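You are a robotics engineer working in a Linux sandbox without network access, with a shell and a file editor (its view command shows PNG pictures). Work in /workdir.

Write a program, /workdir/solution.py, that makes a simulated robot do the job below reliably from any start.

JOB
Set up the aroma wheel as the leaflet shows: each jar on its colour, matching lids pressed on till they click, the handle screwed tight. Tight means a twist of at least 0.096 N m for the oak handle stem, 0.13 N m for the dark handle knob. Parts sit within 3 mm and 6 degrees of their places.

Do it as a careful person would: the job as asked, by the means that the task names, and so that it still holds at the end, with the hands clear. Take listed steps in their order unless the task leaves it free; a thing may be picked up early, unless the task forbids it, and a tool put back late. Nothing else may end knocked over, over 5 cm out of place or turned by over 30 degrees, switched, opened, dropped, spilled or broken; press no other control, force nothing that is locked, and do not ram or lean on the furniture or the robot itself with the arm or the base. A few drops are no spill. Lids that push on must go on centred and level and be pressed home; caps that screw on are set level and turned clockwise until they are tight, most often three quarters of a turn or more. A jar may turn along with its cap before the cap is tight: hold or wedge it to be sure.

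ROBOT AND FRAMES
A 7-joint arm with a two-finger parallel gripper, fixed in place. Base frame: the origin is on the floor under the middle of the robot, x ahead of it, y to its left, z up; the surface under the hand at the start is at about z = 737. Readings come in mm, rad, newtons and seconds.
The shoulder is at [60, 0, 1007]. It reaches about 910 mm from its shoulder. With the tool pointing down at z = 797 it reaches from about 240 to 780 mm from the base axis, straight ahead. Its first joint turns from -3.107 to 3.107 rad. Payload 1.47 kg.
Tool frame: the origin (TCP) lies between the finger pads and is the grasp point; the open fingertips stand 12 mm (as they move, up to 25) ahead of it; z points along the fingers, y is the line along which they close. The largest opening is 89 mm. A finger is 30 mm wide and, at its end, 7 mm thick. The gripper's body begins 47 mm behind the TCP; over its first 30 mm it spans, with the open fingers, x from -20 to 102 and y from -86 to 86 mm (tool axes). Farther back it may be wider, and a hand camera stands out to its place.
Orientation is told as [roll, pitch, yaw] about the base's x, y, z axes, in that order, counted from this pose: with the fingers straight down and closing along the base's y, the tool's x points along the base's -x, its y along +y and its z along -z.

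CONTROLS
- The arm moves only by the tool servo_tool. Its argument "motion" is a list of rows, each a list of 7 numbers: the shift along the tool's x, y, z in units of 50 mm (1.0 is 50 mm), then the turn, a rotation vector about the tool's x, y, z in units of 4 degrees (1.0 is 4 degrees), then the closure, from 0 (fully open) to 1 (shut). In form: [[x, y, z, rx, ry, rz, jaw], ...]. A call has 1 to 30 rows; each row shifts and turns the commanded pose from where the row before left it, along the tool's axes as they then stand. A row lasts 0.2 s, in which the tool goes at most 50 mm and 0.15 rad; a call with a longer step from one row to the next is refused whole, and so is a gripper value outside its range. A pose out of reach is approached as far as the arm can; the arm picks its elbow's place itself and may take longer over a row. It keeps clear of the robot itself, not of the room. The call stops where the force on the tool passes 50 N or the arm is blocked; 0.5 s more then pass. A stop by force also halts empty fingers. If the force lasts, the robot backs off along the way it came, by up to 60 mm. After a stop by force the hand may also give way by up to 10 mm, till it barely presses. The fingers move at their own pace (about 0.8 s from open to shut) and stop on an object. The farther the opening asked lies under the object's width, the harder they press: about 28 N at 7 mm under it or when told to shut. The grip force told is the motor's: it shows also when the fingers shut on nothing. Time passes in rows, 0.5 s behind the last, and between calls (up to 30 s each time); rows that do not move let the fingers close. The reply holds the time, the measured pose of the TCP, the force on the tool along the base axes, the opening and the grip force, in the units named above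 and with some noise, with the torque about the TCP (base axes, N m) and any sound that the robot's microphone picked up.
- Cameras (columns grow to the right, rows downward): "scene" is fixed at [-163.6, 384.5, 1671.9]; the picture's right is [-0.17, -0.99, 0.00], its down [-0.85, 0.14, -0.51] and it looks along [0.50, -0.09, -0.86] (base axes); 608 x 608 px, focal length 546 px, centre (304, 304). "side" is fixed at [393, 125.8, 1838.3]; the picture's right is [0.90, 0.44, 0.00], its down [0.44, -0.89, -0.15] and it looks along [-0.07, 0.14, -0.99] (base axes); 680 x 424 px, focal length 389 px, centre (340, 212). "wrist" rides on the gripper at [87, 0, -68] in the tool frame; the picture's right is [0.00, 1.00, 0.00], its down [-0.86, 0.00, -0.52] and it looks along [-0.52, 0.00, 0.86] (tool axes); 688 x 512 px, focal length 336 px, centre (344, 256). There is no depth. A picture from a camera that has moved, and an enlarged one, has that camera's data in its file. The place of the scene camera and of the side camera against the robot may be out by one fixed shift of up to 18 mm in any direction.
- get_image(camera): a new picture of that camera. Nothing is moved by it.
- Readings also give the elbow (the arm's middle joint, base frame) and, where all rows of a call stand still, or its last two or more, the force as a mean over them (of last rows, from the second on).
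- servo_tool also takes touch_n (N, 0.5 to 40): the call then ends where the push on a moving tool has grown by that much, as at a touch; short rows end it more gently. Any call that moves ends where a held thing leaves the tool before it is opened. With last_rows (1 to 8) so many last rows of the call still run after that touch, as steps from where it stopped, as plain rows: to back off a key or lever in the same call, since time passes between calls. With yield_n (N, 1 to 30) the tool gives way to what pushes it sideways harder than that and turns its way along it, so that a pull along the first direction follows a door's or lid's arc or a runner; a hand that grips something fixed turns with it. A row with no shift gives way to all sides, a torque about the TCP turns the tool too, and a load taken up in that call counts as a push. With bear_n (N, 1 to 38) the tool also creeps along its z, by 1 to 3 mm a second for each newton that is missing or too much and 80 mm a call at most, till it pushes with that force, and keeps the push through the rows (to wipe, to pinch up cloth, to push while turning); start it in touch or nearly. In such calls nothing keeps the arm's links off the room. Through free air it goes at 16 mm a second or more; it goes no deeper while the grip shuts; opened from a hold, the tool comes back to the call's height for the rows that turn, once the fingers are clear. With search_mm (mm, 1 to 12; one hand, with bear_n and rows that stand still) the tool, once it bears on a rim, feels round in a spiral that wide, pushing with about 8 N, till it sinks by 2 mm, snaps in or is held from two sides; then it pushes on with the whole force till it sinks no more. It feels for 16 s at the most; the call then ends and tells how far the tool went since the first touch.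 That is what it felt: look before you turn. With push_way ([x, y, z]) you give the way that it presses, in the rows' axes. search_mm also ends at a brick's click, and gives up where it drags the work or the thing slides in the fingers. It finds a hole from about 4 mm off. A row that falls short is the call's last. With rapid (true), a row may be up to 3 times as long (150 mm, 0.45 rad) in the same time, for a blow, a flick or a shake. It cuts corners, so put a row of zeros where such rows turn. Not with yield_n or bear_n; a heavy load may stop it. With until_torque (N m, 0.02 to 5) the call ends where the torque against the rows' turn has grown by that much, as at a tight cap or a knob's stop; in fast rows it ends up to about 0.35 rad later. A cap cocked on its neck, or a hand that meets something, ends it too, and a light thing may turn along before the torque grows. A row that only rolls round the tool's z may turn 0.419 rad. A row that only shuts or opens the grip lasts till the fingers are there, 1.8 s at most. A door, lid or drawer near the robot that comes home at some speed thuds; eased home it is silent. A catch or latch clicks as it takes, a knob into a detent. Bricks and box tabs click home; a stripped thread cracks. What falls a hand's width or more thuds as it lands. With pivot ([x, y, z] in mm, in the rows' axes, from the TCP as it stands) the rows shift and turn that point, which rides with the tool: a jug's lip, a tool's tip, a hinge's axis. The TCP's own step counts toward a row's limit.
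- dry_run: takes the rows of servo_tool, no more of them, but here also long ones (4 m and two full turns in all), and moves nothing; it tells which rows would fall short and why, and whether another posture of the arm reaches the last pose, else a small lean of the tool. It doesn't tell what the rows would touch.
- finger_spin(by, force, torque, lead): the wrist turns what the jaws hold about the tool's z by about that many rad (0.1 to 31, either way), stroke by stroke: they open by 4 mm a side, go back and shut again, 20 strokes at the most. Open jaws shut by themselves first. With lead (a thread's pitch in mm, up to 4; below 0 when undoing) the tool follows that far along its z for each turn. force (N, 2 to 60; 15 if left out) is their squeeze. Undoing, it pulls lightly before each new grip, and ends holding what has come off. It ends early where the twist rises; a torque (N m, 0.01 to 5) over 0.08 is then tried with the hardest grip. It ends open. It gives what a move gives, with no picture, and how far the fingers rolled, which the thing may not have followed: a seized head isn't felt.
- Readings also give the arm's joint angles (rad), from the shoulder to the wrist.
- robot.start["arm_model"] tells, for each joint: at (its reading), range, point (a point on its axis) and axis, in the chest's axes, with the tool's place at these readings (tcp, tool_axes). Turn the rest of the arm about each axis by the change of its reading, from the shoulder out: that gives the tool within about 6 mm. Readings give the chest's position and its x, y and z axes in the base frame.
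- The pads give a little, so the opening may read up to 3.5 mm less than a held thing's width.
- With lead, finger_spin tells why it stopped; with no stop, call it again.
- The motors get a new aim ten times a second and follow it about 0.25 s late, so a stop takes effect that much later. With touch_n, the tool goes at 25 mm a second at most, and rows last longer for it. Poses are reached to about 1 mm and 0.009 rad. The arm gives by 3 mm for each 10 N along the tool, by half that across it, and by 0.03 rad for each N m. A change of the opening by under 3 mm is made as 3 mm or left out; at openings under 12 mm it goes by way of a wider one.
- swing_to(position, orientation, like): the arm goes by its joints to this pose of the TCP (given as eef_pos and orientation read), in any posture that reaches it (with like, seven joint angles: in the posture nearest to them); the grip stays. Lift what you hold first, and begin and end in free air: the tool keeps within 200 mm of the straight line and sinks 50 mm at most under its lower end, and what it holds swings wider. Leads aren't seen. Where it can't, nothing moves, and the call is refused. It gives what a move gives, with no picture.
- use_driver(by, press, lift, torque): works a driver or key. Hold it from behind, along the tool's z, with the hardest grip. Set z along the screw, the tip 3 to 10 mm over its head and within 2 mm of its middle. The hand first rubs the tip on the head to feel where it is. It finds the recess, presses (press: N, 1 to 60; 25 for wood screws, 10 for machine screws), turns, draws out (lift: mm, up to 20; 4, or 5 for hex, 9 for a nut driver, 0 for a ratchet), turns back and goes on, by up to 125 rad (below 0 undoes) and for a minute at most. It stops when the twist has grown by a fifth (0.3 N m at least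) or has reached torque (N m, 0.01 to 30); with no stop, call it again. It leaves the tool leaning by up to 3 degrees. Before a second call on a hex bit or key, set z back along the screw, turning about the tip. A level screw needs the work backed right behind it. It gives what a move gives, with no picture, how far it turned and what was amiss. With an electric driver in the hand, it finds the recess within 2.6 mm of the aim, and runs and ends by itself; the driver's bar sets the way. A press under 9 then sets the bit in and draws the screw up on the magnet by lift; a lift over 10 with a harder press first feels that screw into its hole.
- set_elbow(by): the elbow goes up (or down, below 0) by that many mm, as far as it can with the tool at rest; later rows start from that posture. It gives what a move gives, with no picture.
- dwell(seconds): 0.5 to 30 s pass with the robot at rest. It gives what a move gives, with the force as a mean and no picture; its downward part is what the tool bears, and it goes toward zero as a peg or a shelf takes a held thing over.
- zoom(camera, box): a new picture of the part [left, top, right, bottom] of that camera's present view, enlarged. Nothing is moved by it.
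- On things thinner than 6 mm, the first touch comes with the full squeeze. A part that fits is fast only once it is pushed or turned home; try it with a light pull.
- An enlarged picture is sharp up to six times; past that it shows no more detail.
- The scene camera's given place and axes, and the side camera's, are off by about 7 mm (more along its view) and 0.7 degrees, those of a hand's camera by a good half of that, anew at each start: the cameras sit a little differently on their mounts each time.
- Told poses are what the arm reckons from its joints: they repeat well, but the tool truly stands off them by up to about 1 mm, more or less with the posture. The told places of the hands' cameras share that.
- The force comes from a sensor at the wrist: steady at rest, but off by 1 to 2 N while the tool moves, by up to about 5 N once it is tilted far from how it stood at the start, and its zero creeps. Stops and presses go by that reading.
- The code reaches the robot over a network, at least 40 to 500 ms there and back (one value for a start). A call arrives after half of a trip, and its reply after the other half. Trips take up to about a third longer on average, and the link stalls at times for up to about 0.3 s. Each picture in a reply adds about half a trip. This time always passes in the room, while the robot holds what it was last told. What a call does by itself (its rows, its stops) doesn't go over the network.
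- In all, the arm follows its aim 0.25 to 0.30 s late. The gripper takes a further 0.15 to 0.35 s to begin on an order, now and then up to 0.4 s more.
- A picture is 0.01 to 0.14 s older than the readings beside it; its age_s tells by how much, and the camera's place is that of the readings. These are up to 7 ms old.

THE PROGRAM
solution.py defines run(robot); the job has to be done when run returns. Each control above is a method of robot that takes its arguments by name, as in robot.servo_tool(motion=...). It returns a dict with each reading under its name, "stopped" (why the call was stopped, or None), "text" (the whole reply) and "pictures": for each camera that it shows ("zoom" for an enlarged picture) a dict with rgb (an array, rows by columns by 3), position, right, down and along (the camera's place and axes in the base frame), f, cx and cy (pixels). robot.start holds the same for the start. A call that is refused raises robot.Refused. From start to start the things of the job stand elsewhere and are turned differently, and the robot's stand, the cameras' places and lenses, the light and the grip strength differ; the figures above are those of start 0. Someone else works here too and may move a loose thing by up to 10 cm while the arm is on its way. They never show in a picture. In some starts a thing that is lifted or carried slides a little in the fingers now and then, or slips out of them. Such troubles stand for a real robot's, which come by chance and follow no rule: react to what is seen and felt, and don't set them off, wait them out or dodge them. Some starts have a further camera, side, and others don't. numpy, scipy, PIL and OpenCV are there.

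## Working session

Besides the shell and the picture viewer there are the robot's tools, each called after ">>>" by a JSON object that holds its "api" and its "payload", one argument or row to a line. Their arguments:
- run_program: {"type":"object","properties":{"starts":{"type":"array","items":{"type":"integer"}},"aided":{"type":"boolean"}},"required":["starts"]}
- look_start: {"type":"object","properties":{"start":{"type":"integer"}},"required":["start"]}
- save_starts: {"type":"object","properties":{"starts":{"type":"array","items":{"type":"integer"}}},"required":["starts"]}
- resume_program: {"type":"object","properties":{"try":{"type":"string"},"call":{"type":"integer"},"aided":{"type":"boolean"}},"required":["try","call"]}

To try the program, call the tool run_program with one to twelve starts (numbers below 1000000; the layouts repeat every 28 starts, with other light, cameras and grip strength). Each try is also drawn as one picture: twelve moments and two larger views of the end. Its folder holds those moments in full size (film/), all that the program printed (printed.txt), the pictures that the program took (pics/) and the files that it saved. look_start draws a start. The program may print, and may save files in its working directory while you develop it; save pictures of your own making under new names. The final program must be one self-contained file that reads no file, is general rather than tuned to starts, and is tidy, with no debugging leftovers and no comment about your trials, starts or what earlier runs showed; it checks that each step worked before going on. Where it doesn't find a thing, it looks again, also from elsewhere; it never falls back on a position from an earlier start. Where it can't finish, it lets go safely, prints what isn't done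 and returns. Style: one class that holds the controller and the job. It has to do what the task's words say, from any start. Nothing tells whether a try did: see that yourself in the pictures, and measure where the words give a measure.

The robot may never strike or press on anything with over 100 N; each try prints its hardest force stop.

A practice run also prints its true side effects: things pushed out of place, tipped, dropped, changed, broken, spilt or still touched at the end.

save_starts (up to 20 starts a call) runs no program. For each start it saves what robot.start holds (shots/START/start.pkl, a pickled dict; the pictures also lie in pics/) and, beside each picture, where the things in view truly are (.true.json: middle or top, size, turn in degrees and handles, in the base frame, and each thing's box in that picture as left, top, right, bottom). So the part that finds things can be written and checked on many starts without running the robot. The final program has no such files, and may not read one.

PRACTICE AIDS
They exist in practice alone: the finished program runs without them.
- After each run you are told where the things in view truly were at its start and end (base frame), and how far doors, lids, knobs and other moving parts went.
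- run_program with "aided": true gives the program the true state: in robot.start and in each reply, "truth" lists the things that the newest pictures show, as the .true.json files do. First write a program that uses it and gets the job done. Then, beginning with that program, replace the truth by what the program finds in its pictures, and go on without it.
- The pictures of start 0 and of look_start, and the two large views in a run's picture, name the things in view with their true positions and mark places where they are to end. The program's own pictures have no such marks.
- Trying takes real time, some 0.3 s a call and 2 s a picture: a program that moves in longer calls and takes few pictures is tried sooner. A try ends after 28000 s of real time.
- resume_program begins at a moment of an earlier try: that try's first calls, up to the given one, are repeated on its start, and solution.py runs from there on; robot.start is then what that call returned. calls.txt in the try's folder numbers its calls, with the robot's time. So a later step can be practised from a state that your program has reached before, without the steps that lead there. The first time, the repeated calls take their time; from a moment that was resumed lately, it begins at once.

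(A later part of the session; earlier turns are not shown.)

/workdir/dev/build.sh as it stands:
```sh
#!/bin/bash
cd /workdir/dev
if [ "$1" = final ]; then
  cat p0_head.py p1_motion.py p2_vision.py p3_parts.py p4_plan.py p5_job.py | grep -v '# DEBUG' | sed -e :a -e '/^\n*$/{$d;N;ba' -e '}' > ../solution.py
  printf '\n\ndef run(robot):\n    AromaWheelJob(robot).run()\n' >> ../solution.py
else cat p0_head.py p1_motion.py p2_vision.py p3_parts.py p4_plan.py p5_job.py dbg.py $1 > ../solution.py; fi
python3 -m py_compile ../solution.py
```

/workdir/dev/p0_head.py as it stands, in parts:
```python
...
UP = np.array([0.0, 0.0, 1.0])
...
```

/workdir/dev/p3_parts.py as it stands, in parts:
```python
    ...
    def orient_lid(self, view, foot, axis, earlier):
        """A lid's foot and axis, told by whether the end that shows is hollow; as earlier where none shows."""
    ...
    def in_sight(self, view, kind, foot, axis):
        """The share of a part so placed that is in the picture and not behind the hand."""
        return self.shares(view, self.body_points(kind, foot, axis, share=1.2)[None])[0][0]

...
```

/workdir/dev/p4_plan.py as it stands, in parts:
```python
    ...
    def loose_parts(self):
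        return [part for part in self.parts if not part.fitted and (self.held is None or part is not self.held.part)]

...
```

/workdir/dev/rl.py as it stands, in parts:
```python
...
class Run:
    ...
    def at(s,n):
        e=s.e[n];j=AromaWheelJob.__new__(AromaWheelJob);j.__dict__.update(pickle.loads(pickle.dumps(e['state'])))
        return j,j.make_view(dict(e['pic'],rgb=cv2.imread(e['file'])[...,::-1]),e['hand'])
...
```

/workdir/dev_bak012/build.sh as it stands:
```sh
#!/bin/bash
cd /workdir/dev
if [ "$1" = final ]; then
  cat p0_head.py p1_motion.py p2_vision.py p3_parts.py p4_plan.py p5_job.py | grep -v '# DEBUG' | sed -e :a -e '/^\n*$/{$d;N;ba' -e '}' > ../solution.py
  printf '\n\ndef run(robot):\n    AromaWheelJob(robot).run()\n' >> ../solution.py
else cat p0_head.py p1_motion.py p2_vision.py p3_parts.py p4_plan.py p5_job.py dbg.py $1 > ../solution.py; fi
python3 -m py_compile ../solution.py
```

```bash
cd /workdir/dev; cat > /tmp/t.py <<'E'
import sys,time; sys.path[:0]=['/workdir/dev']
from rl import *
H=[]
for s in (1,3,6,8,9,17):
    R=Run('/workdir/runs/012_start%d'%s)
    for n in sorted(R.e)[14::2]:
        j,v=R.at(n)
        for p in j.loose_parts():
            if p.kind=='lid' and p.foot is not None and j.in_sight(v,'lid',p.foot,p.axis)>.9:
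                j.hollow=None;j.orient_lid(v,p.foot,p.axis,UP)
                if j.hollow is not None: H.append(j.hollow)
                if (j.hollow or 0)>.09: print(s,n,p.name,j.hollow,np.linalg.norm(v.origin-p.foot))
print(len(H),np.percentile(H,[50,90,99,100]))
E
python3 /tmp/t.py; ./build.sh x3.py
```

```text
3 35 red lid 0.17673302 662.5050261021767
8 247 red lid 0.10171461 374.3175931737171
8 256 orange lid 0.12806547 385.5976855759355
9 35 blue lid 0.10891223 609.1197534078335
9 41 blue lid 0.10913229 621.5898346271285
344 [0.01 0.03 0.11 0.18]
```

>>> {"api": "run_program", "payload": {
  "starts": [4,7,10,14,16,25],
  "aided": true
}}

```text
start 4: the program ran to its end; ended at 2462 s after 957 calls; force stops 0; side effects: none; picture: runs/014_start4/film.png
truly, at the start (base frame, mm): aroma wheel middle [478.0, 287.0, 767.0], turned -49.0 degrees; lemon aroma jar middle [202.0, 449.0, 774.0], turned -1.0 degrees; apple aroma jar middle [309.0, 356.0, 774.0], turned -156.0 degrees; peach aroma jar middle [363.0, 624.0, 774.0], turned -135.0 degrees; rose aroma jar middle [296.0, 572.0, 774.0], turned 98.0 degrees; cherry aroma jar middle [418.0, 101.0, 774.0], turned -18.0 degrees; plum aroma jar middle [471.0, 495.0, 774.0], turned -120.0 degrees; violet aroma jar middle [345.0, 446.0, 774.0], turned 161.0 degrees; vanilla aroma jar middle [191.0, 526.0, 774.0], turned 62.0 degrees; brass collar middle [640.0, 25.0, 753.0], turned 48.0 degrees; yellow jar lid middle [537.0, -10.0, 757.0], turned 45.0 degrees; green jar lid middle [837.0, 231.0, 757.0], turned 167.0 degrees; orange jar lid middle [790.0, 176.0, 757.0], turned -166.0 degrees; pink jar lid middle [709.0, 218.0, 757.0], turned 53.0 degrees; red jar lid middle [634.0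, 218.0, 757.0], turned 51.0 degrees; purple jar lid middle [596.0, -86.0, 757.0], turned -91.0 degrees
truly, at the end (base frame, mm): aroma wheel middle [478.0, 287.0, 767.0], turned -49.0 degrees; lemon aroma jar middle [446.0, 223.0, 793.0], turned -130.0 degrees; apple aroma jar middle [501.0, 219.0, 793.0], turned 78.0 degrees; peach aroma jar middle [354.0, 555.0, 764.0], turned 147.0 degrees; rose aroma jar middle [545.0, 309.0, 793.0], turned 48.0 degrees; cherry aroma jar middle [509.0, 351.0, 793.0], turned 50.0 degrees; plum aroma jar middle [456.0, 356.0, 793.0], turned -62.0 degrees; violet aroma jar middle [363.0, 383.0, 764.0], turned -180.0 degrees; vanilla aroma jar middle [317.0, 391.0, 764.0], turned 41.0 degrees; brass collar middle [478.0, 288.0, 851.0], turned 106.0 degrees; yellow jar lid middle [446.0, 223.0, 818.0], turned -79.0 degrees; green jar lid middle [501.0, 219.0, 818.0], turned 82.0 degrees; orange jar lid middle [790.0, 176.0, 757.0], turned -166.0 degrees; pink jar lid middle [545.0, 309.0, 818.0], turned -16.0 degrees; red jar lid middle [509.0, 351.0, 818.0], turned 124.0 degrees; purple jar lid middle [456.0, 356.0, 818.0], turned 25.0 degrees
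209  the fingers did not get round the orange jar
228  the fingers did not get round the orange jar
247  the fingers did not get round the orange jar
266  the fingers did not get round the orange jar
285  the fingers did not get round the orange jar
306  the fingers did not get round the orange jar
325  the fingers did not get round the orange jar
373  the fingers did not get round the yellow jar
446  the fingers did not get round the white jar
471  the fingers did not get round the white jar
493  the fingers did not get round the white jar
518  the fingers did not get round the white jar
540  the fingers did not get round the white jar
565  the fingers did not get round the white jar
587  the fingers did not get round the white jar
601  there is no room to take the blue jar
602  there is no room to take the blue jar
603  there is no room to take the blue jar
604  there is no room to take the blue jar
605  there is no room to take the blue jar
606  there is no room to take the blue jar
607  there is no room to take the blue jar
957  missing ['orange jar', 'white jar', 'blue jar', 'orange lid', 'white lid', 'blue lid']
957  real s 2505

start 7: the program ran to its end; ended at 2256 s after 852 calls; force stops 0; side effects: none; picture: runs/014_start7/film.png
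truly, at the start (base frame, mm): aroma wheel middle [524.0, 86.0, 756.0], turned -84.0 degrees; lemon aroma jar middle [569.0, 247.0, 763.0], turned 24.0 degrees; apple aroma jar middle [605.0, 389.0, 763.0], turned -51.0 degrees; peach aroma jar middle [343.0, 68.0, 763.0], turned 170.0 degrees; rose aroma jar middle [386.0, 362.0, 763.0], turned -31.0 degrees; cherry aroma jar middle [391.0, 254.0, 763.0], turned -54.0 degrees; plum aroma jar middle [628.0, 307.0, 763.0], turned 46.0 degrees; violet aroma jar middle [538.0, 433.0, 763.0], turned 174.0 degrees; vanilla aroma jar middle [334.0, 422.0, 763.0], turned 151.0 degrees; brass collar middle [527.0, -186.0, 742.0], turned 31.0 degrees; yellow jar lid middle [453.0, -267.0, 746.0], turned 15.0 degrees; green jar lid middle [607.0, -145.0, 746.0], turned -116.0 degrees; orange jar lid middle [636.0, -325.0, 746.0], turned -34.0 degrees; pink jar lid middle [623.0, -241.0, 746.0], turned 126.0 degrees; red jar lid middle [369.0, -93.0, 746.0], turned -87.0 degrees; purple jar lid middle [412.0, -198.0, 746.0], turned 172.0 degrees
truly, at the end (base frame, mm): aroma wheel middle [524.0, 86.0, 756.0], turned -84.0 degrees; lemon aroma jar middle [460.0, 52.0, 782.0], turned -150.0 degrees; apple aroma jar middle [504.0, 17.0, 782.0], turned -110.0 degrees; peach aroma jar middle [558.0, 23.0, 782.0], turned 95.0 degrees; rose aroma jar middle [592.0, 65.0, 782.0], turned -97.0 degrees; cherry aroma jar middle [365.0, 227.0, 754.0], turned -143.0 degrees; plum aroma jar middle [546.0, 154.0, 782.0], turned 98.0 degrees; violet aroma jar middle [491.0, 150.0, 782.0], turned -95.0 degrees; vanilla aroma jar middle [441.0, 345.0, 754.0], turned -97.0 degrees; brass collar middle [524.0, 85.0, 841.0], turned 129.0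 degrees; yellow jar lid middle [460.0, 52.0, 807.0], turned -97.0 degrees; green jar lid middle [504.0, 17.0, 807.0], turned 121.0 degrees; orange jar lid middle [558.0, 23.0, 807.0], turned -67.0 degrees; pink jar lid middle [592.0, 65.0, 807.0], turned 127.0 degrees; red jar lid middle [369.0, -93.0, 746.0], turned -87.0 degrees; purple jar lid middle [546.0, 154.0, 807.0], turned -86.0 degrees
203  the fingers did not get round the green jar
222  the fingers did not get round the green jar
314  the fingers did not get round the white jar
333  the fingers did not get round the white jar
352  the fingers did not get round the white jar
371  the fingers did not get round the white jar
390  the fingers did not get round the white jar
409  the fingers did not get round the white jar
428  the fingers did not get round the white jar
557  the fingers did not get round the red jar
576  the fingers did not get round the red jar
595  the fingers did not get round the red jar
614  the fingers did not get round the red jar
633  the fingers did not get round the red jar
652  the fingers did not get round the red jar
671  the fingers did not get round the red jar
852  missing ['white jar', 'red jar', 'white lid', 'red lid']
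852  real s 2284

start 10: the program ran to its end; ended at 1583 s after 660 calls; force stops 0; side effects: none; picture: runs/014_start10/film.png
truly, at the start (base frame, mm): aroma wheel middle [610.0, 231.0, 763.0], turned -93.0 degrees; lemon aroma jar middle [634.0, 413.0, 770.0], turned -168.0 degrees; apple aroma jar middle [357.0, 395.0, 770.0], turned 75.0 degrees; peach aroma jar middle [516.0, 587.0, 770.0], turned 39.0 degrees; rose aroma jar middle [439.0, 347.0, 770.0], turned -60.0 degrees; cherry aroma jar middle [427.0, 527.0, 770.0], turned -31.0 degrees; plum aroma jar middle [681.0, 486.0, 770.0], turned 174.0 degrees; violet aroma jar middle [379.0, 160.0, 770.0], turned 63.0 degrees; vanilla aroma jar middle [386.0, 279.0, 770.0], turned -34.0 degrees; brass collar middle [755.0, -123.0, 749.0], turned 80.0 degrees; yellow jar lid middle [466.0, 44.0, 753.0], turned 83.0 degrees; green jar lid middle [583.0, -47.0, 753.0], turned -125.0 degrees; orange jar lid middle [399.0, 59.0, 753.0], turned -180.0 degrees; pink jar lid middle [747.0, 65.0, 753.0], turned -164.0 degrees; red jar lid middle [546.0, -114.0, 753.0], turned -108.0 degrees; purple jar lid middle [646.0, 63.0, 753.0], turned 109.0 degrees
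truly, at the end (base frame, mm): aroma wheel middle [610.0, 231.0, 763.0], turned -93.0 degrees; lemon aroma jar middle [542.0, 208.0, 789.0], turned -26.0 degrees; apple aroma jar middle [579.0, 166.0, 789.0], turned -86.0 degrees; peach aroma jar middle [634.0, 164.0, 789.0], turned -84.0 degrees; rose aroma jar middle [675.0, 200.0, 789.0], turned -127.0 degrees; cherry aroma jar middle [677.0, 255.0, 789.0], turned -60.0 degrees; plum aroma jar middle [641.0, 296.0, 789.0], turned -160.0 degrees; violet aroma jar middle [586.0, 299.0, 789.0], turned 145.0 degrees; vanilla aroma jar middle [406.0, 339.0, 761.0], turned 139.0 degrees; brass collar middle [610.0, 232.0, 848.0], turned 108.0 degrees; yellow jar lid middle [542.0, 208.0, 814.0], turned -29.0 degrees; green jar lid middle [579.0, 166.0, 814.0], turned 124.0 degrees; orange jar lid middle [634.0, 164.0, 814.0], turned 5.0 degrees; pink jar lid middle [675.0, 200.0, 814.0], turned 111.0 degrees; red jar lid middle [677.0, 255.0, 814.0], turned -83.0 degrees; purple jar lid middle [641.0, 296.0, 814.0], turned 149.0 degrees
223 white jar stopped in row 5: the held thing left the tool
245  the fingers did not get round the white jar
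264  the fingers did not get round the white jar
283  the fingers did not get round the white jar
305  the fingers did not get round the white jar
324  the fingers did not get round the white jar
343  the fingers did not get round the white jar
362  the fingers did not get round the white jar
660  missing ['white jar', 'white lid']
660  real s 1685

start 14: the program ran to its end; ended at 2021 s after 853 calls; force stops 0; side effects: none; picture: runs/014_start14/film.png
truly, at the start (base frame, mm): aroma wheel middle [537.0, 197.0, 767.0], turned -70.0 degrees; lemon aroma jar middle [376.0, 311.0, 774.0], turned -130.0 degrees; apple aroma jar middle [373.0, 473.0, 774.0], turned -13.0 degrees; peach aroma jar middle [270.0, 285.0, 774.0], turned -46.0 degrees; rose aroma jar middle [471.0, 404.0, 774.0], turned 117.0 degrees; cherry aroma jar middle [215.0, 476.0, 774.0], turned 81.0 degrees; plum aroma jar middle [309.0, 180.0, 774.0], turned -1.0 degrees; violet aroma jar middle [112.0, 405.0, 774.0], turned -131.0 degrees; vanilla aroma jar middle [447.0, 587.0, 774.0], turned 105.0 degrees; brass collar middle [774.0, 137.0, 753.0], turned 31.0 degrees; yellow jar lid middle [699.0, 82.0, 757.0], turned -67.0 degrees; green jar lid middle [654.0, -92.0, 757.0], turned 35.0 degrees; orange jar lid middle [637.0, -204.0, 757.0], turned -85.0 degrees; pink jar lid middle [586.0, -71.0, 757.0], turned -121.0 degrees; red jar lid middle [517.0, -131.0, 757.0], turned 90.0 degrees; purple jar lid middle [770.0, -42.0, 757.0], turned -167.0 degrees
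truly, at the end (base frame, mm): aroma wheel middle [537.0, 197.0, 767.0], turned -70.0 degrees; lemon aroma jar middle [484.0, 149.0, 793.0], turned 57.0 degrees; apple aroma jar middle [382.0, 445.0, 765.0], turned -129.0 degrees; peach aroma jar middle [586.0, 144.0, 793.0], turned -160.0 degrees; rose aroma jar middle [608.0, 194.0, 793.0], turned 61.0 degrees; cherry aroma jar middle [590.0, 246.0, 793.0], turned 158.0 degrees; plum aroma jar middle [338.0, 238.0, 764.0], turned -139.0 degrees; violet aroma jar middle [489.0, 251.0, 793.0], turned -81.0 degrees; vanilla aroma jar middle [465.0, 200.0, 793.0], turned -125.0 degrees; brass collar middle [537.0, 197.0, 851.0], turned 31.0 degrees; yellow jar lid middle [484.0, 149.0, 818.0], turned 150.0 degrees; green jar lid middle [654.0, -92.0, 757.0], turned 35.0 degrees; orange jar lid middle [586.0, 144.0, 818.0], turned -107.0 degrees; pink jar lid middle [608.0, 194.0, 818.0], turned -76.0 degrees; red jar lid middle [590.0, 246.0, 818.0], turned 148.0 degrees; purple jar lid middle [770.0, -42.0, 757.0], turned -167.0 degrees
228  the fingers did not get round the green jar
247  the fingers did not get round the green jar
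269  the fingers did not get round the green jar
288  the fingers did not get round the green jar
307  the fingers did not get round the green jar
329  the fingers did not get round the green jar
348  the fingers did not get round the green jar
515  the fingers did not get round the purple jar
534  the fingers did not get round the purple jar
553  the fingers did not get round the purple jar
572  the fingers did not get round the purple jar
591  the fingers did not get round the purple jar
610  the fingers did not get round the purple jar
629  the fingers did not get round the purple jar
853  missing ['green jar', 'purple jar', 'green lid', 'purple lid']
853  real s 2063

start 16: the program ran to its end; ended at 316 s after 172 calls; force stops 1, the hardest at 50 N; side effects: aroma stem is still touched; picture: runs/014_start16/film.png
truly, at the start (base frame, mm): aroma wheel middle [623.0, -47.0, 752.0], turned 87.0 degrees; lemon aroma jar middle [500.0, 139.0, 759.0], turned 84.0 degrees; apple aroma jar middle [666.0, 151.0, 759.0], turned 0.0 degrees; peach aroma jar middle [473.0, 228.0, 759.0], turned 176.0 degrees; rose aroma jar middle [625.0, 345.0, 759.0], turned 84.0 degrees; cherry aroma jar middle [604.0, 145.0, 759.0], turned -44.0 degrees; plum aroma jar middle [598.0, 256.0, 759.0], turned -116.0 degrees; violet aroma jar middle [444.0, 40.0, 759.0], turned 10.0 degrees; vanilla aroma jar middle [708.0, 248.0, 759.0], turned 130.0 degrees; brass collar middle [534.0, -281.0, 738.0], turned -14.0 degrees; yellow jar lid middle [724.0, -339.0, 742.0], turned 44.0 degrees; green jar lid middle [454.0, -425.0, 742.0], turned -18.0 degrees; orange jar lid middle [625.0, -357.0, 742.0], turned -33.0 degrees; pink jar lid middle [563.0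, -452.0, 742.0], turned -20.0 degrees; red jar lid middle [420.0, -248.0, 742.0], turned -6.0 degrees; purple jar lid middle [427.0, -362.0, 742.0], turned 160.0 degrees
truly, at the end (base frame, mm): aroma wheel middle [623.0, -47.0, 752.0], turned 87.0 degrees; lemon aroma jar middle [500.0, 139.0, 759.0], turned 84.0 degrees; apple aroma jar middle [666.0, 151.0, 759.0], turned 0.0 degrees; peach aroma jar middle [473.0, 228.0, 759.0], turned 176.0 degrees; rose aroma jar middle [625.0, 345.0, 759.0], turned 84.0 degrees; cherry aroma jar middle [604.0, 145.0, 759.0], turned -44.0 degrees; plum aroma jar middle [598.0, 256.0, 759.0], turned -116.0 degrees; violet aroma jar middle [444.0, 40.0, 759.0], turned 10.0 degrees; vanilla aroma jar middle [708.0, 248.0, 759.0], turned 130.0 degrees; brass collar middle [534.0, -281.0, 738.0], turned -14.0 degrees; yellow jar lid middle [724.0, -339.0, 742.0], turned 44.0 degrees; green jar lid middle [454.0, -425.0, 742.0], turned -18.0 degrees; orange jar lid middle [625.0, -357.0, 742.0], turned -33.0 degrees; pink jar lid middle [563.0, -452.0, 742.0], turned -20.0 degrees; red jar lid middle [420.0, -248.0, 742.0], turned -6.0 degrees; purple jar lid middle [427.0, -362.0, 742.0], turned 160.0 degrees
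m stopped in row 5: the arm was blocked
108 oak stem stopped in row 6: the arm was blocked
110 oak stem stopped in row 7: the arm was blocked
111 oak stem stopped in row 3: the arm was blocked
112 oak stem stopped in row 4: the arm was blocked
115 oak stem stopped in row 4: the arm was blocked
116 oak stem stopped in row 3: the arm was blocked
117 oak stem stopped in row 2: the arm was blocked
118 oak stem stopped in row 3: the arm was blocked (hand on something outside)
120 oak stem stopped in row 5: the arm was blocked
122 oak stem stopped in row 6: the arm was blocked
124 oak stem stopped in row 8: the arm was blocked
126 oak stem stopped in row 6: the arm was blocked
128 oak stem stopped in row 5: the arm was blocked
129 oak stem stopped in row 2: the arm was blocked
130 oak stem stopped in row 3: the arm was blocked
131 oak stem stopped in row 2: the arm was blocked
132 oak stem stopped in row 4: the arm was blocked
133 oak stem stopped in row 3: the arm was blocked
134 oak stem stopped in row 2: the arm was blocked
135 oak stem stopped in row 3: the arm was blocked
137 oak stem stopped in row 5: the arm was blocked
139 oak stem stopped in row 7: the arm was blocked
140 oak stem stopped in row 4: the arm was blocked
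142 oak stem stopped in row 4: the arm was blocked
144 oak stem stopped in row 8: the arm was blocked (hand on something outside)
145 oak stem stopped in row 4: the arm was blocked
146 oak stem stopped in row 3: the arm was blocked
149 oak stem stopped in row 4: the arm was blocked
150 oak stem stopped in row 2: the arm was blocked
152 oak stem stopped in row 5: the arm was blocked
153 oak stem stopped in row 2: the arm was blocked (hand on something outside)
154 oak stem stopped in row 2: the arm was blocked (hand on something outside)
156 oak stem stopped in row 5: the arm was blocked
158 oak stem stopped in row 6: the arm was blocked
160 oak stem stopped in row 8: the arm was blocked
161 oak stem stopped in row 2: the arm was blocked
162 oak stem stopped in row 3: the arm was blocked
164 oak stem stopped in row 5: the arm was blocked
166 oak stem stopped in row 8: the arm was blocked
168 oak stem stopped in row 7: the arm was blocked
170 oak stem stopped in row 7: the arm was blocked
172 oak stem stopped in row 7: the arm was blocked
172 oak stem missing ['oak stem', 'brass collar', 'dark knob', 'pink jar', 'orange jar', 'green jar', 'yellow jar', 'white jar', 'blue jar', 'purple jar', 'red jar', 'pink lid', 'or
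172 oak stem real s 368

start 25: the program ran to its end; ended at 2576 s after 1004 calls; force stops 0; side effects: none; picture: runs/014_start25/film.png
truly, at the start (base frame, mm): aroma wheel middle [464.0, 92.0, 755.0], turned -91.0 degrees; lemon aroma jar middle [555.0, 308.0, 762.0], turned -178.0 degrees; apple aroma jar middle [545.0, 409.0, 762.0], turned -127.0 degrees; peach aroma jar middle [716.0, 335.0, 762.0], turned 87.0 degrees; rose aroma jar middle [350.0, 300.0, 762.0], turned 166.0 degrees; cherry aroma jar middle [671.0, 278.0, 762.0], turned 139.0 degrees; plum aroma jar middle [355.0, 417.0, 762.0], turned 31.0 degrees; violet aroma jar middle [431.0, 410.0, 762.0], turned 39.0 degrees; vanilla aroma jar middle [638.0, 173.0, 762.0], turned 163.0 degrees; brass collar middle [468.0, -334.0, 741.0], turned -84.0 degrees; yellow jar lid middle [366.0, -239.0, 745.0], turned -150.0 degrees; green jar lid middle [608.0, -147.0, 745.0], turned 107.0 degrees; orange jar lid middle [565.0, -298.0, 745.0], turned 39.0 degrees; pink jar lid middle [502.0, -69.0, 745.0], turned 71.0 degrees; red jar lid middle [392.0, -309.0, 745.0], turned -176.0 degrees; purple jar lid middle [304.0, 9.0, 745.0], turned -19.0 degrees
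truly, at the end (base frame, mm): aroma wheel middle [464.0, 92.0, 755.0], turned -91.0 degrees; lemon aroma jar middle [396.0, 65.0, 781.0], turned 7.0 degrees; apple aroma jar middle [436.0, 27.0, 781.0], turned 80.0 degrees; peach aroma jar middle [593.0, 218.0, 753.0], turned -82.0 degrees; rose aroma jar middle [442.0, 263.0, 752.0], turned 165.0 degrees; cherry aroma jar middle [531.0, 119.0, 781.0], turned 93.0 degrees; plum aroma jar middle [444.0, 319.0, 753.0], turned 10.0 degrees; violet aroma jar middle [390.0, 312.0, 752.0], turned -95.0 degrees; vanilla aroma jar middle [398.0, 121.0, 781.0], turned 4.0 degrees; brass collar middle [464.0, 93.0, 840.0], turned 41.0 degrees; yellow jar lid middle [396.0, 65.0, 806.0], turned 116.0 degrees; green jar lid middle [436.0, 27.0, 806.0], turned -172.0 degrees; orange jar lid middle [565.0, -298.0, 745.0], turned 39.0 degrees; pink jar lid middle [496.0, -124.0, 745.0], turned 57.0 degrees; red jar lid middle [531.0, 119.0, 806.0], turned -112.0 degrees; purple jar lid middle [304.0, 9.0, 745.0], turned -19.0 degrees
134  the fingers missed the dark knob
208 dark knob the dark knob did not screw on
247  there is no room to take the dark knob
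248  there is no room to take the dark knob
249  there is no room to take the dark knob
250  there is no room to take the dark knob
251  there is no room to take the dark knob
282  the fingers did not get round the pink jar
301  the fingers did not get round the pink jar
320  the fingers did not get round the pink jar
339  the fingers did not get round the pink jar
358  the fingers did not get round the pink jar
377  the fingers did not get round the pink jar
396  the fingers did not get round the pink jar
441  the fingers did not get round the orange jar
460  the fingers did not get round the orange jar
479  the fingers did not get round the orange jar
498  the fingers did not get round the orange jar
515  the fingers did not get round the orange jar
534  the fingers did not get round the orange jar
553  the fingers did not get round the orange jar
680  the fingers did not get round the blue jar
699  the fingers did not get round the blue jar
718  the fingers did not get round the blue jar
737  the fingers did not get round the blue jar
756  the fingers did not get round the blue jar
775  the fingers did not get round the blue jar
794  the fingers did not get round the blue jar
808  there is no room to take the purple jar
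809  there is no room to take the purple jar
810  there is no room to take the purple jar
811  there is no room to take the purple jar
812  there is no room to take the purple jar
813  there is no room to take the purple jar
814  there is no room to take the purple jar
1004  missing ['dark knob', 'pink jar', 'orange jar', 'blue jar', 'purple jar', 'pink lid', 'orange lid', 'blue lid', 'purple lid']
1004  real s 2519
```

```bash
cd /workdir/dev; wc -l p*.py dbg.py x3.py; cat p0_head.py p1_motion.py
```

```text
  218 p0_head.py
  147 p1_motion.py
  196 p2_vision.py
  287 p3_parts.py
  296 p4_plan.py
  256 p5_job.py
   22 prof.py
   25 prof2.py
   51 dbg.py
   29 x3.py
 1527 total
"""Sets up the aroma wheel in the leaflet's order: stem, collar, knob, the jars, the lids.

Lengths are in mm, angles in rad, forces in N and torques in N m, in the robot's base frame.
"""
from functools import lru_cache
from itertools import product
from types import SimpleNamespace

import cv2
import numpy as np
from scipy.ndimage import maximum_filter1d, uniform_filter
from scipy.optimize import least_squares
from scipy.spatial.transform import Rotation

UP = np.array([0.0, 0.0, 1.0])

# The robot.
SHOULDER = np.array([60.0, 0.0, 1007.0])
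NOMINAL_TABLE = 737.0
FULL_OPENING, NARROW_OPENING = 88.7, 14.0
UPPER_ARM, FOREARM, FOREARM_CRANK, WRIST_OFFSET, HAND_LENGTH = 297.7, 351.2, 0.2225, 76.0, 247.0
REST_JOINTS = (-0.17, 0.0, 1.95, 0.0, 1.36, 0.0)
MAX_STRETCH, ROLL_LIMIT = 638.0, 2.8
CRUISE_HEIGHT, CRUISE_ROOM = 68.0, 17.0
ARM_STIFFNESS = 1.7
CAMERA_PLACE = np.array([87.0, 0.0, -68.5])
CAMERA_AXIS = np.array([-0.517, 0.0, 0.856])

# The wheel. SECTORS runs anticlockwise from the wheel's zero direction.
SECTORS = ("orange", "pink", "red", "purple", "blue", "white", "yellow", "green")
LEAFLET_ORDER = ("pink", "orange", "green", "yellow", "white", "blue", "purple", "red")
WHEEL_RADIUS, WHEEL_HEIGHT, WHEEL_MAP_REACH = 118.0, 19.0, 124.0
PRINT_INNER, PRINT_OUTER = 35.8, 114.3
SEAT_CIRCLE, SEAT_RADIUS, SEAT_HEIGHT = 72.0, 20.0, 9.0
PAINT = {"orange": (190, 105, 40), "pink": (200, 125, 155), "red": (160, 35, 35), "purple": (85, 45, 125),
         "blue": (45, 85, 175), "white": (190, 190, 185), "yellow": (195, 165, 40), "green": (60, 135, 55)}

# The parts: convex pieces given as (radius, height) profiles round an axis that starts at the foot.
SHAPES = {
    "jar": (((15, 0), (16, 1.6), (16, 39), (15, 40.3)), ((11.7, 40.3), (11.7, 47.5), (10.3, 50))),
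    "lid": (((16.4, 0), (17, 0.9), (17, 14), (16, 16)),),
    "collar": (((21.3, 0), (22, 0.9), (22, 7.4), (21, 9)),),
    "knob": (((14, 0), (16, 1.5), (16, 19.5), (14.5, 25.2), (11.3, 29), (6, 31.5)),),
    "stem": (((10.5, 0), (12.3, 1.5), (12.3, 74.7), (10.5, 75.7)), ((3.8, 75.7), (3.8, 95.3), (2.5, 97))),
}
TOP_RINGS = {"jar": (10.3, 8.6), "lid": (16.0,), "collar": (21.0, 5.9), "knob": (), "stem": ()}

# Heights over a part's foot: of the fingertips when it stands, and of the grip when it lies.
GRIP_LEVELS = {"stem": 42.0, "collar": 1.0, "knob": 4.0, "jar": 20.0, "lid": 2.5}
LYING_GRIP_LEVELS = {"stem": 52.0, "collar": 4.5, "knob": 13.0, "jar": 26.0, "lid": 8.0}

# Where a part's foot ends (over the table; a lid's over its jar's foot), and from how far above that
# it starts to enter its place and has to be screwed or pressed.
HANDLE_LEVELS = {"stem": 22.3, "collar": 98.4, "knob": 107.4}
LID_LEVEL = 42.0
ENTRY_DEPTHS = {"stem": 15.0, "collar": 21.0, "knob": 12.0, "jar": 12.0, "lid": 8.0}
FASTENING_DEPTHS = {"stem": 6.2, "collar": 0.0, "knob": 7.5, "jar": 0.0, "lid": 1.5}
TIGHT = {"stem": 0.096, "knob": 0.13}
TIGHT_MARGIN, THREAD_PITCH, HARDEST_PRESS = 1.5, 1.25, 40.0

# The leaflet, an A3 sheet that leans back on its stand.
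LEAFLET_WIDTH, LEAFLET_LENGTH, LEAFLET_SLOPE = 420.0, 300.0, np.radians(60)

# Colours, once a picture is balanced so that the table's wood has the colour WOOD:
# name -> (least and greatest hue in degrees, least and greatest saturation), counted from NEUTRAL.
WOOD = np.array([140, 128, 92], dtype=np.float32)
NEUTRAL = np.array([-0.005, 0.035], dtype=np.float32)
HUES = {"pink": (-27, 42, 0.07, 0.225), "red": (14, 43, 0.21, 1), "orange": (43, 63, 0.22, 1),
        "yellow": (70, 100, 0.18, 1), "green": (108, 175, 0.09, 1), "blue": (-135, -86, 0.07, 1),
        "purple": (-86, -24, 0.07, 1), "brass": (60, 90, 0.18, 1), "oak": (45, 72, 0.07, 0.27)}


def wrap(angle):
    return (angle + np.pi) % (2 * np.pi) - np.pi


def unit(vector):
    return vector / np.maximum(np.linalg.norm(vector, axis=-1, keepdims=True), 1e-9)


def level(angle):
    """The horizontal unit vector(s) at that angle from the base's x."""
    return np.stack([np.cos(angle), np.sin(angle), np.zeros_like(angle, dtype=float)], axis=-1)


def bearing(vector):
    return np.arctan2(vector[1], vector[0])


def span(vector):
    """Horizontal length."""
    return np.linalg.norm(np.asarray(vector)[..., :2], axis=-1)


def turn(rotation_vector):
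    return Rotation.from_rotvec(rotation_vector).as_matrix()


def turn_between(first, second):
    """The rotation vector that takes one unit vector to another by the shortest way."""
    axis = np.cross(first, second)
    return unit(axis) * np.arctan2(np.linalg.norm(axis), first @ second)


def hand_axes(heading, lean=0.0):
    """Tool axes with the camera on the side `heading` and the fingers pointing toward that side by `lean`."""
    x = level(heading) * np.cos(lean) + UP * np.sin(lean)
    z = level(heading) * np.sin(lean) - UP * np.cos(lean)
    return np.column_stack([x, np.cross(z, x), z])


def radius_of(kind):
    return max(radius for radius, _ in SHAPES[kind][0])


def height_of(kind):
    return SHAPES[kind][-1][-1][1]


def breadth(kind, axis, direction):
    """How broad a part with that axis is along the direction."""
    return 2 * radius_of(kind) * np.linalg.norm(np.cross(axis, direction)) + height_of(kind) * abs(axis @ direction)


def middle_of(kind, foot, axis):
    return foot + axis * height_of(kind) / 2


def stands(axis):
    """Whether a part with that axis stands on one of its ends."""
    return abs(axis[2]) > 0.97


def across(axis, angles):
    """Unit vectors square to the axis, at these angles round it."""
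    first = unit(np.cross(axis, [1.0, 0.0, 0.0] if abs(axis[2]) > 0.7 else UP))
    return np.cos(angles)[:, None] * first + np.sin(angles)[:, None] * np.cross(axis, first)


def tip_ahead(opening):
    """How far the fingertips, which swing on 55 mm links, stand ahead of the TCP."""
    return np.sqrt(55.0 ** 2 - (35.5 - (FULL_OPENING - opening) / 2) ** 2) - 30.0


def hand_boxes(opening):
    """The hand as boxes (low corner, high corner) in the tool frame: finger parts first."""
    half, tip = opening / 2, tip_ahead(opening)
    finger = [((-16, half, tip - 40), (16, half + 7, tip)),
              ((-8, half + 7, tip - 40), (8, half + 14, tip - 8)),
              ((-15, half, -47), (15, half + 18, tip - 39)),
              ((-7, half + 18, -78), (7, 57 + opening / 3, tip - 53))]
    mirrored = [((low[0], -high[1], low[2]), (high[0], -low[1], high[2])) for low, high in finger]
    body = [((-27, -51, -85), (29, 51, -47)), ((-39, -51, -190), (39, 51, -85)),
            ((-57, -17, -120), (-30, 17, -81)), ((73, -16, -100), (108, 16, -64))]
    return np.array(finger + mirrored + body, dtype=float)


@lru_cache(maxsize=None)
def hand_points(opening):
    """Points all over the hand, in the tool frame."""
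    clouds = []
    for index, (low, high) in enumerate(hand_boxes(opening)):
        pitch = 6 if index in (0, 1, 4, 5) else 13
        ticks = [np.linspace(a, b, int((b - a) / pitch) + 2) for a, b in zip(low, high)]
        cloud = np.stack(np.meshgrid(*ticks), axis=-1).reshape(-1, 3)
        clouds.append(cloud[((cloud == low) | (cloud == high)).any(axis=1)])
    return np.vstack(clouds)


def posture(position, axes):
    """The arm's elbow-up posture for a tool pose: its wrist, forearm, last joint, and whether it is easy to take."""
    pointing = axes[:, 2]
    flange = position - pointing * HAND_LENGTH
    inward = offset = turn(turn_between(-UP, pointing)) @ -level(bearing(flange - SHOULDER))
    for _ in range(4):
        wrist = flange + offset * WRIST_OFFSET
        stretch = np.linalg.norm(wrist - SHOULDER)
        out = unit(wrist - SHOULDER)
        cosine = (FOREARM ** 2 + stretch ** 2 - UPPER_ARM ** 2) / (2 * FOREARM * stretch)
        dip = np.arccos(np.clip(cosine, -1, 1)) + FOREARM_CRANK
        forearm = out * np.cos(dip) - unit(UP - out * out[2]) * np.sin(dip)
        bend = pointing * (forearm @ pointing) - forearm
        offset = unit(bend)
    roll = np.arctan2(-offset @ axes[:, 1], -offset @ axes[:, 0])
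    easy = 170 < stretch < MAX_STRETCH and abs(roll) < ROLL_LIMIT and bend @ inward > 0.15
    return SimpleNamespace(flange=flange, wrist=wrist, forearm=forearm, roll=roll, stretch=stretch, easy=easy)


def cylinder_distance(points, foot, axis, radius, height):
    along = (points - foot) @ axis
    radial = np.sqrt(np.maximum(((points - foot) ** 2).sum(axis=-1) - along ** 2, 0)) - radius
    axial = np.abs(along - height / 2) - height / 2
    return np.hypot(np.maximum(radial, 0), np.maximum(axial, 0)) + np.minimum(np.maximum(radial, axial), 0)


class AromaWheelJob:
    """The controller and the job."""

    def __init__(self, robot):
        self.robot = robot
        self.clicked = False
        self.read(robot.start)
        self.aim = (self.position, self.axes)
        self.closure = 0.0
        self.held = None
        self.camera_error = np.zeros(6)
        self.table = NOMINAL_TABLE
        self.hub = None
        self.wheel_yaw = 0.0
        self.wood = self.chroma(WOOD)
        self.wheel_colours = {}
        self.leaflet = None
        self.work_area = None
        kinds = [("stem", "oak"), ("collar", "brass"), ("knob", "dark")]
        kinds += [(kind, colour) for kind in ("jar", "lid") for colour in LEAFLET_ORDER]
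        self.parts = [SimpleNamespace(name=f"{colour} {kind}", kind=kind, colour=colour, foot=None, axis=UP,
                                      fitted=False) for kind, colour in kinds]

    # ------------------------------------------------------------------ moving

    def read(self, reply):
        """Takes in a reply's readings. Tells why the call was stopped, if it was."""
        self.reply = reply
        self.position = np.array(reply["eef_pos"], dtype=float)
        self.axes = Rotation.from_euler("xyz", reply["orientation"]).as_matrix() @ np.diag([-1.0, 1.0, -1.0])
        self.opening = reply["width"]
        self.force = np.array(reply["contact_force"], dtype=float)
        self.clicked |= any(sound in str(reply.get("heard")) for sound in ("snap", "click"))
        return reply.get("stopped")

    def follow(self, poses, **options):
        """Sends the tool through the poses, one row each. Tells why it was stopped, if it was."""
        for first in range(0, len(poses), 30):
            rows = []
            for position, axes in poses[first:first + 30]:
                shift = self.aim[1].T @ (position - self.aim[0]) / 50
                spin = Rotation.from_matrix(self.aim[1].T @ axes).as_rotvec(degrees=True) / 4
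                rows.append(np.r_[shift, spin, self.closure].tolist())
                self.aim = (position, axes)
            stopped = self.read(self.robot.servo_tool(motion=rows, **options))
            if stopped:
                self.correct_aim(1.0)
                return stopped
        return None

    def correct_aim(self, share):
        """Rows count from the commanded pose, which is not told: keeps its estimate near the measured pose."""
        shift, spin = self.position - self.aim[0], Rotation.from_matrix(self.axes @ self.aim[1].T).as_rotvec()
        if np.linalg.norm(shift) > 2 or np.linalg.norm(spin) > 0.02:
            share = 1.0
        self.aim = (self.aim[0] + shift * share, turn(spin * share) @ self.aim[1])

    @staticmethod
    def line(start, end, step):
        """Poses along the straight line between two poses."""
        spin = Rotation.from_matrix(end[1] @ start[1].T).as_rotvec()
        count = int(max(np.linalg.norm(end[0] - start[0]) / step, np.linalg.norm(spin) / 0.12)) + 1
        return [(start[0] + (end[0] - start[0]) * s, turn(spin * s) @ start[1])
                for s in np.arange(1, count + 1) / count]

    def go_through(self, poses, share=0.3):
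        """Follows the poses through free air."""
        stopped = self.follow(poses)
        if stopped and self.held is None and "left the tool" in stopped:
            nearest = np.argmin([np.linalg.norm(position - self.position) for position, _ in poses])
            stopped = self.follow(self.line(self.aim, poses[nearest], 20) + poses[nearest:])
        if stopped:
            raise RuntimeError(stopped)
        self.correct_aim(share)

    def move(self, position, axes, share=0.3):
        self.go_through(self.line(self.aim, (position, axes), 20) + [(position, axes)], share)

    def feel(self, position, axes, force, step=2.0):
        """Goes toward the pose till it gets there or meets that force. Tells whether it met it."""
        start = self.aim[0]
        stopped = self.follow(self.line(self.aim, (position, axes), step), touch_n=force)
        if stopped and "as was asked" not in stopped:
            raise RuntimeError(stopped)
        if stopped:
            way = unit(position - start)
            self.aim = (start + way * (way @ (self.position - start)), axes)
        return bool(stopped)

    def rise(self, height):
        self.move(np.r_[self.aim[0][:2], self.position[2] + height], self.aim[1])

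    @staticmethod
    def to_polar(position, axes):
        """A pose as bearing, radius and height about the first joint, the tool's lean (2) and the wrist's roll."""
        angle = bearing(position - SHOULDER)
        local = turn(-UP * angle) @ axes
        lean = turn_between(-UP, local[:, 2])
        roll = bearing(turn(-lean) @ local[:, 0])
        return np.array([angle, span(position - SHOULDER), position[2], lean[0], lean[1], roll])

    @staticmethod
    def from_polar(polar):
        angle, radius, height, lean_x, lean_y, roll = polar
        position = np.r_[SHOULDER[:2], height] + level(angle) * radius
        return position, turn(UP * angle) @ turn([lean_x, lean_y, 0.0]) @ hand_axes(roll)

    def arc(self, start, end):
        """Poses round the robot's base between two poses; the wrist never rolls through its stop."""
        first, last = self.to_polar(*start), self.to_polar(*end)
        wrist = -self.reply["joint angles"][6]
        first[5] = wrist + wrap(first[5] - wrist)
        roll = posture(*end).roll
        if abs(last[5]) > 2:
            last[5] = roll + wrap(last[5] - roll)
        change = last - first
        length = np.linalg.norm([change[0] * max(first[1], last[1]), change[1], change[2]])
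        leaning = max(np.linalg.norm(first[3:5]), np.linalg.norm(last[3:5]))
        spin = np.hypot(change[0] + change[5], np.linalg.norm(change[3:5])) + abs(change[0]) * leaning
        count = int(max(length / 40, spin / 0.115)) + 1
        return [self.from_polar(first + change * s) for s in np.arange(1, count + 1) / count]

    def travel(self, position, axes):
        """Goes up, across as low as the things on the table allow, and down to the pose."""
        goal = (position, axes)
        points = self.moving_points(max(self.opening, FULL_OPENING * (1 - self.closure)))
        course = [self.aim] + self.arc(self.aim, goal)
        heights = []
        for place, turned in course:
            cloud = place + points @ turned.T
            lift = max(0.0, self.table + CRUISE_HEIGHT - cloud[:, 2].min())
            while self.leaflet and self.room(cloud + UP * lift).min() < CRUISE_ROOM:
                lift += 10
            heights.append(place[2] + lift)
        course = [(np.r_[place[:2], height], turned)
                  for (place, turned), height in zip(course, maximum_filter1d(heights, 3))]
        corners = [self.aim] + course[:1] + course + course[-1:] + [goal]
        self.go_through([pose for leg in zip(corners, corners[1:]) for pose in self.line(*leg, 45)])
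        if not self.is_at(goal):
            self.move(*goal)
        if not self.is_at(goal):
            raise RuntimeError("the arm did not get to where it was sent")

    def rest_pose(self):
        """A pose high over the table's near side, at the hand's present bearing."""
        return self.from_polar([bearing(self.position - SHOULDER), 430.0, self.table + 330, 0.0, 0.0, 0.0])

    def straighten_arm(self):
        """Brings the elbow back into the arm's upright plane once it has wandered to one side."""
        if abs(self.reply["joint angles"][2]) > 0.45:
            position, axes = self.rest_pose()
            if self.position[2] < self.table + 200:
                self.travel(position, axes)
            angle = float(bearing(position - SHOULDER))
            self.read(self.robot.swing_to(position=position.tolist(), orientation=[0.0, 0.0, wrap(angle + np.pi)],
                                          like=[angle, *REST_JOINTS]))
            self.correct_aim(1.0)

    def is_at(self, pose):
        return (np.linalg.norm(self.position - pose[0]) < 4
                and Rotation.from_matrix(self.axes.T @ pose[1]).magnitude() < 0.03)

    def ask_opening(self, opening):
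        """Sets the opening that the fingers take during the next move."""
        self.closure = float(np.clip(1 - opening / FULL_OPENING, 0, 1))

    def grip(self, opening):
        self.ask_opening(opening)
        self.follow([self.aim])
```

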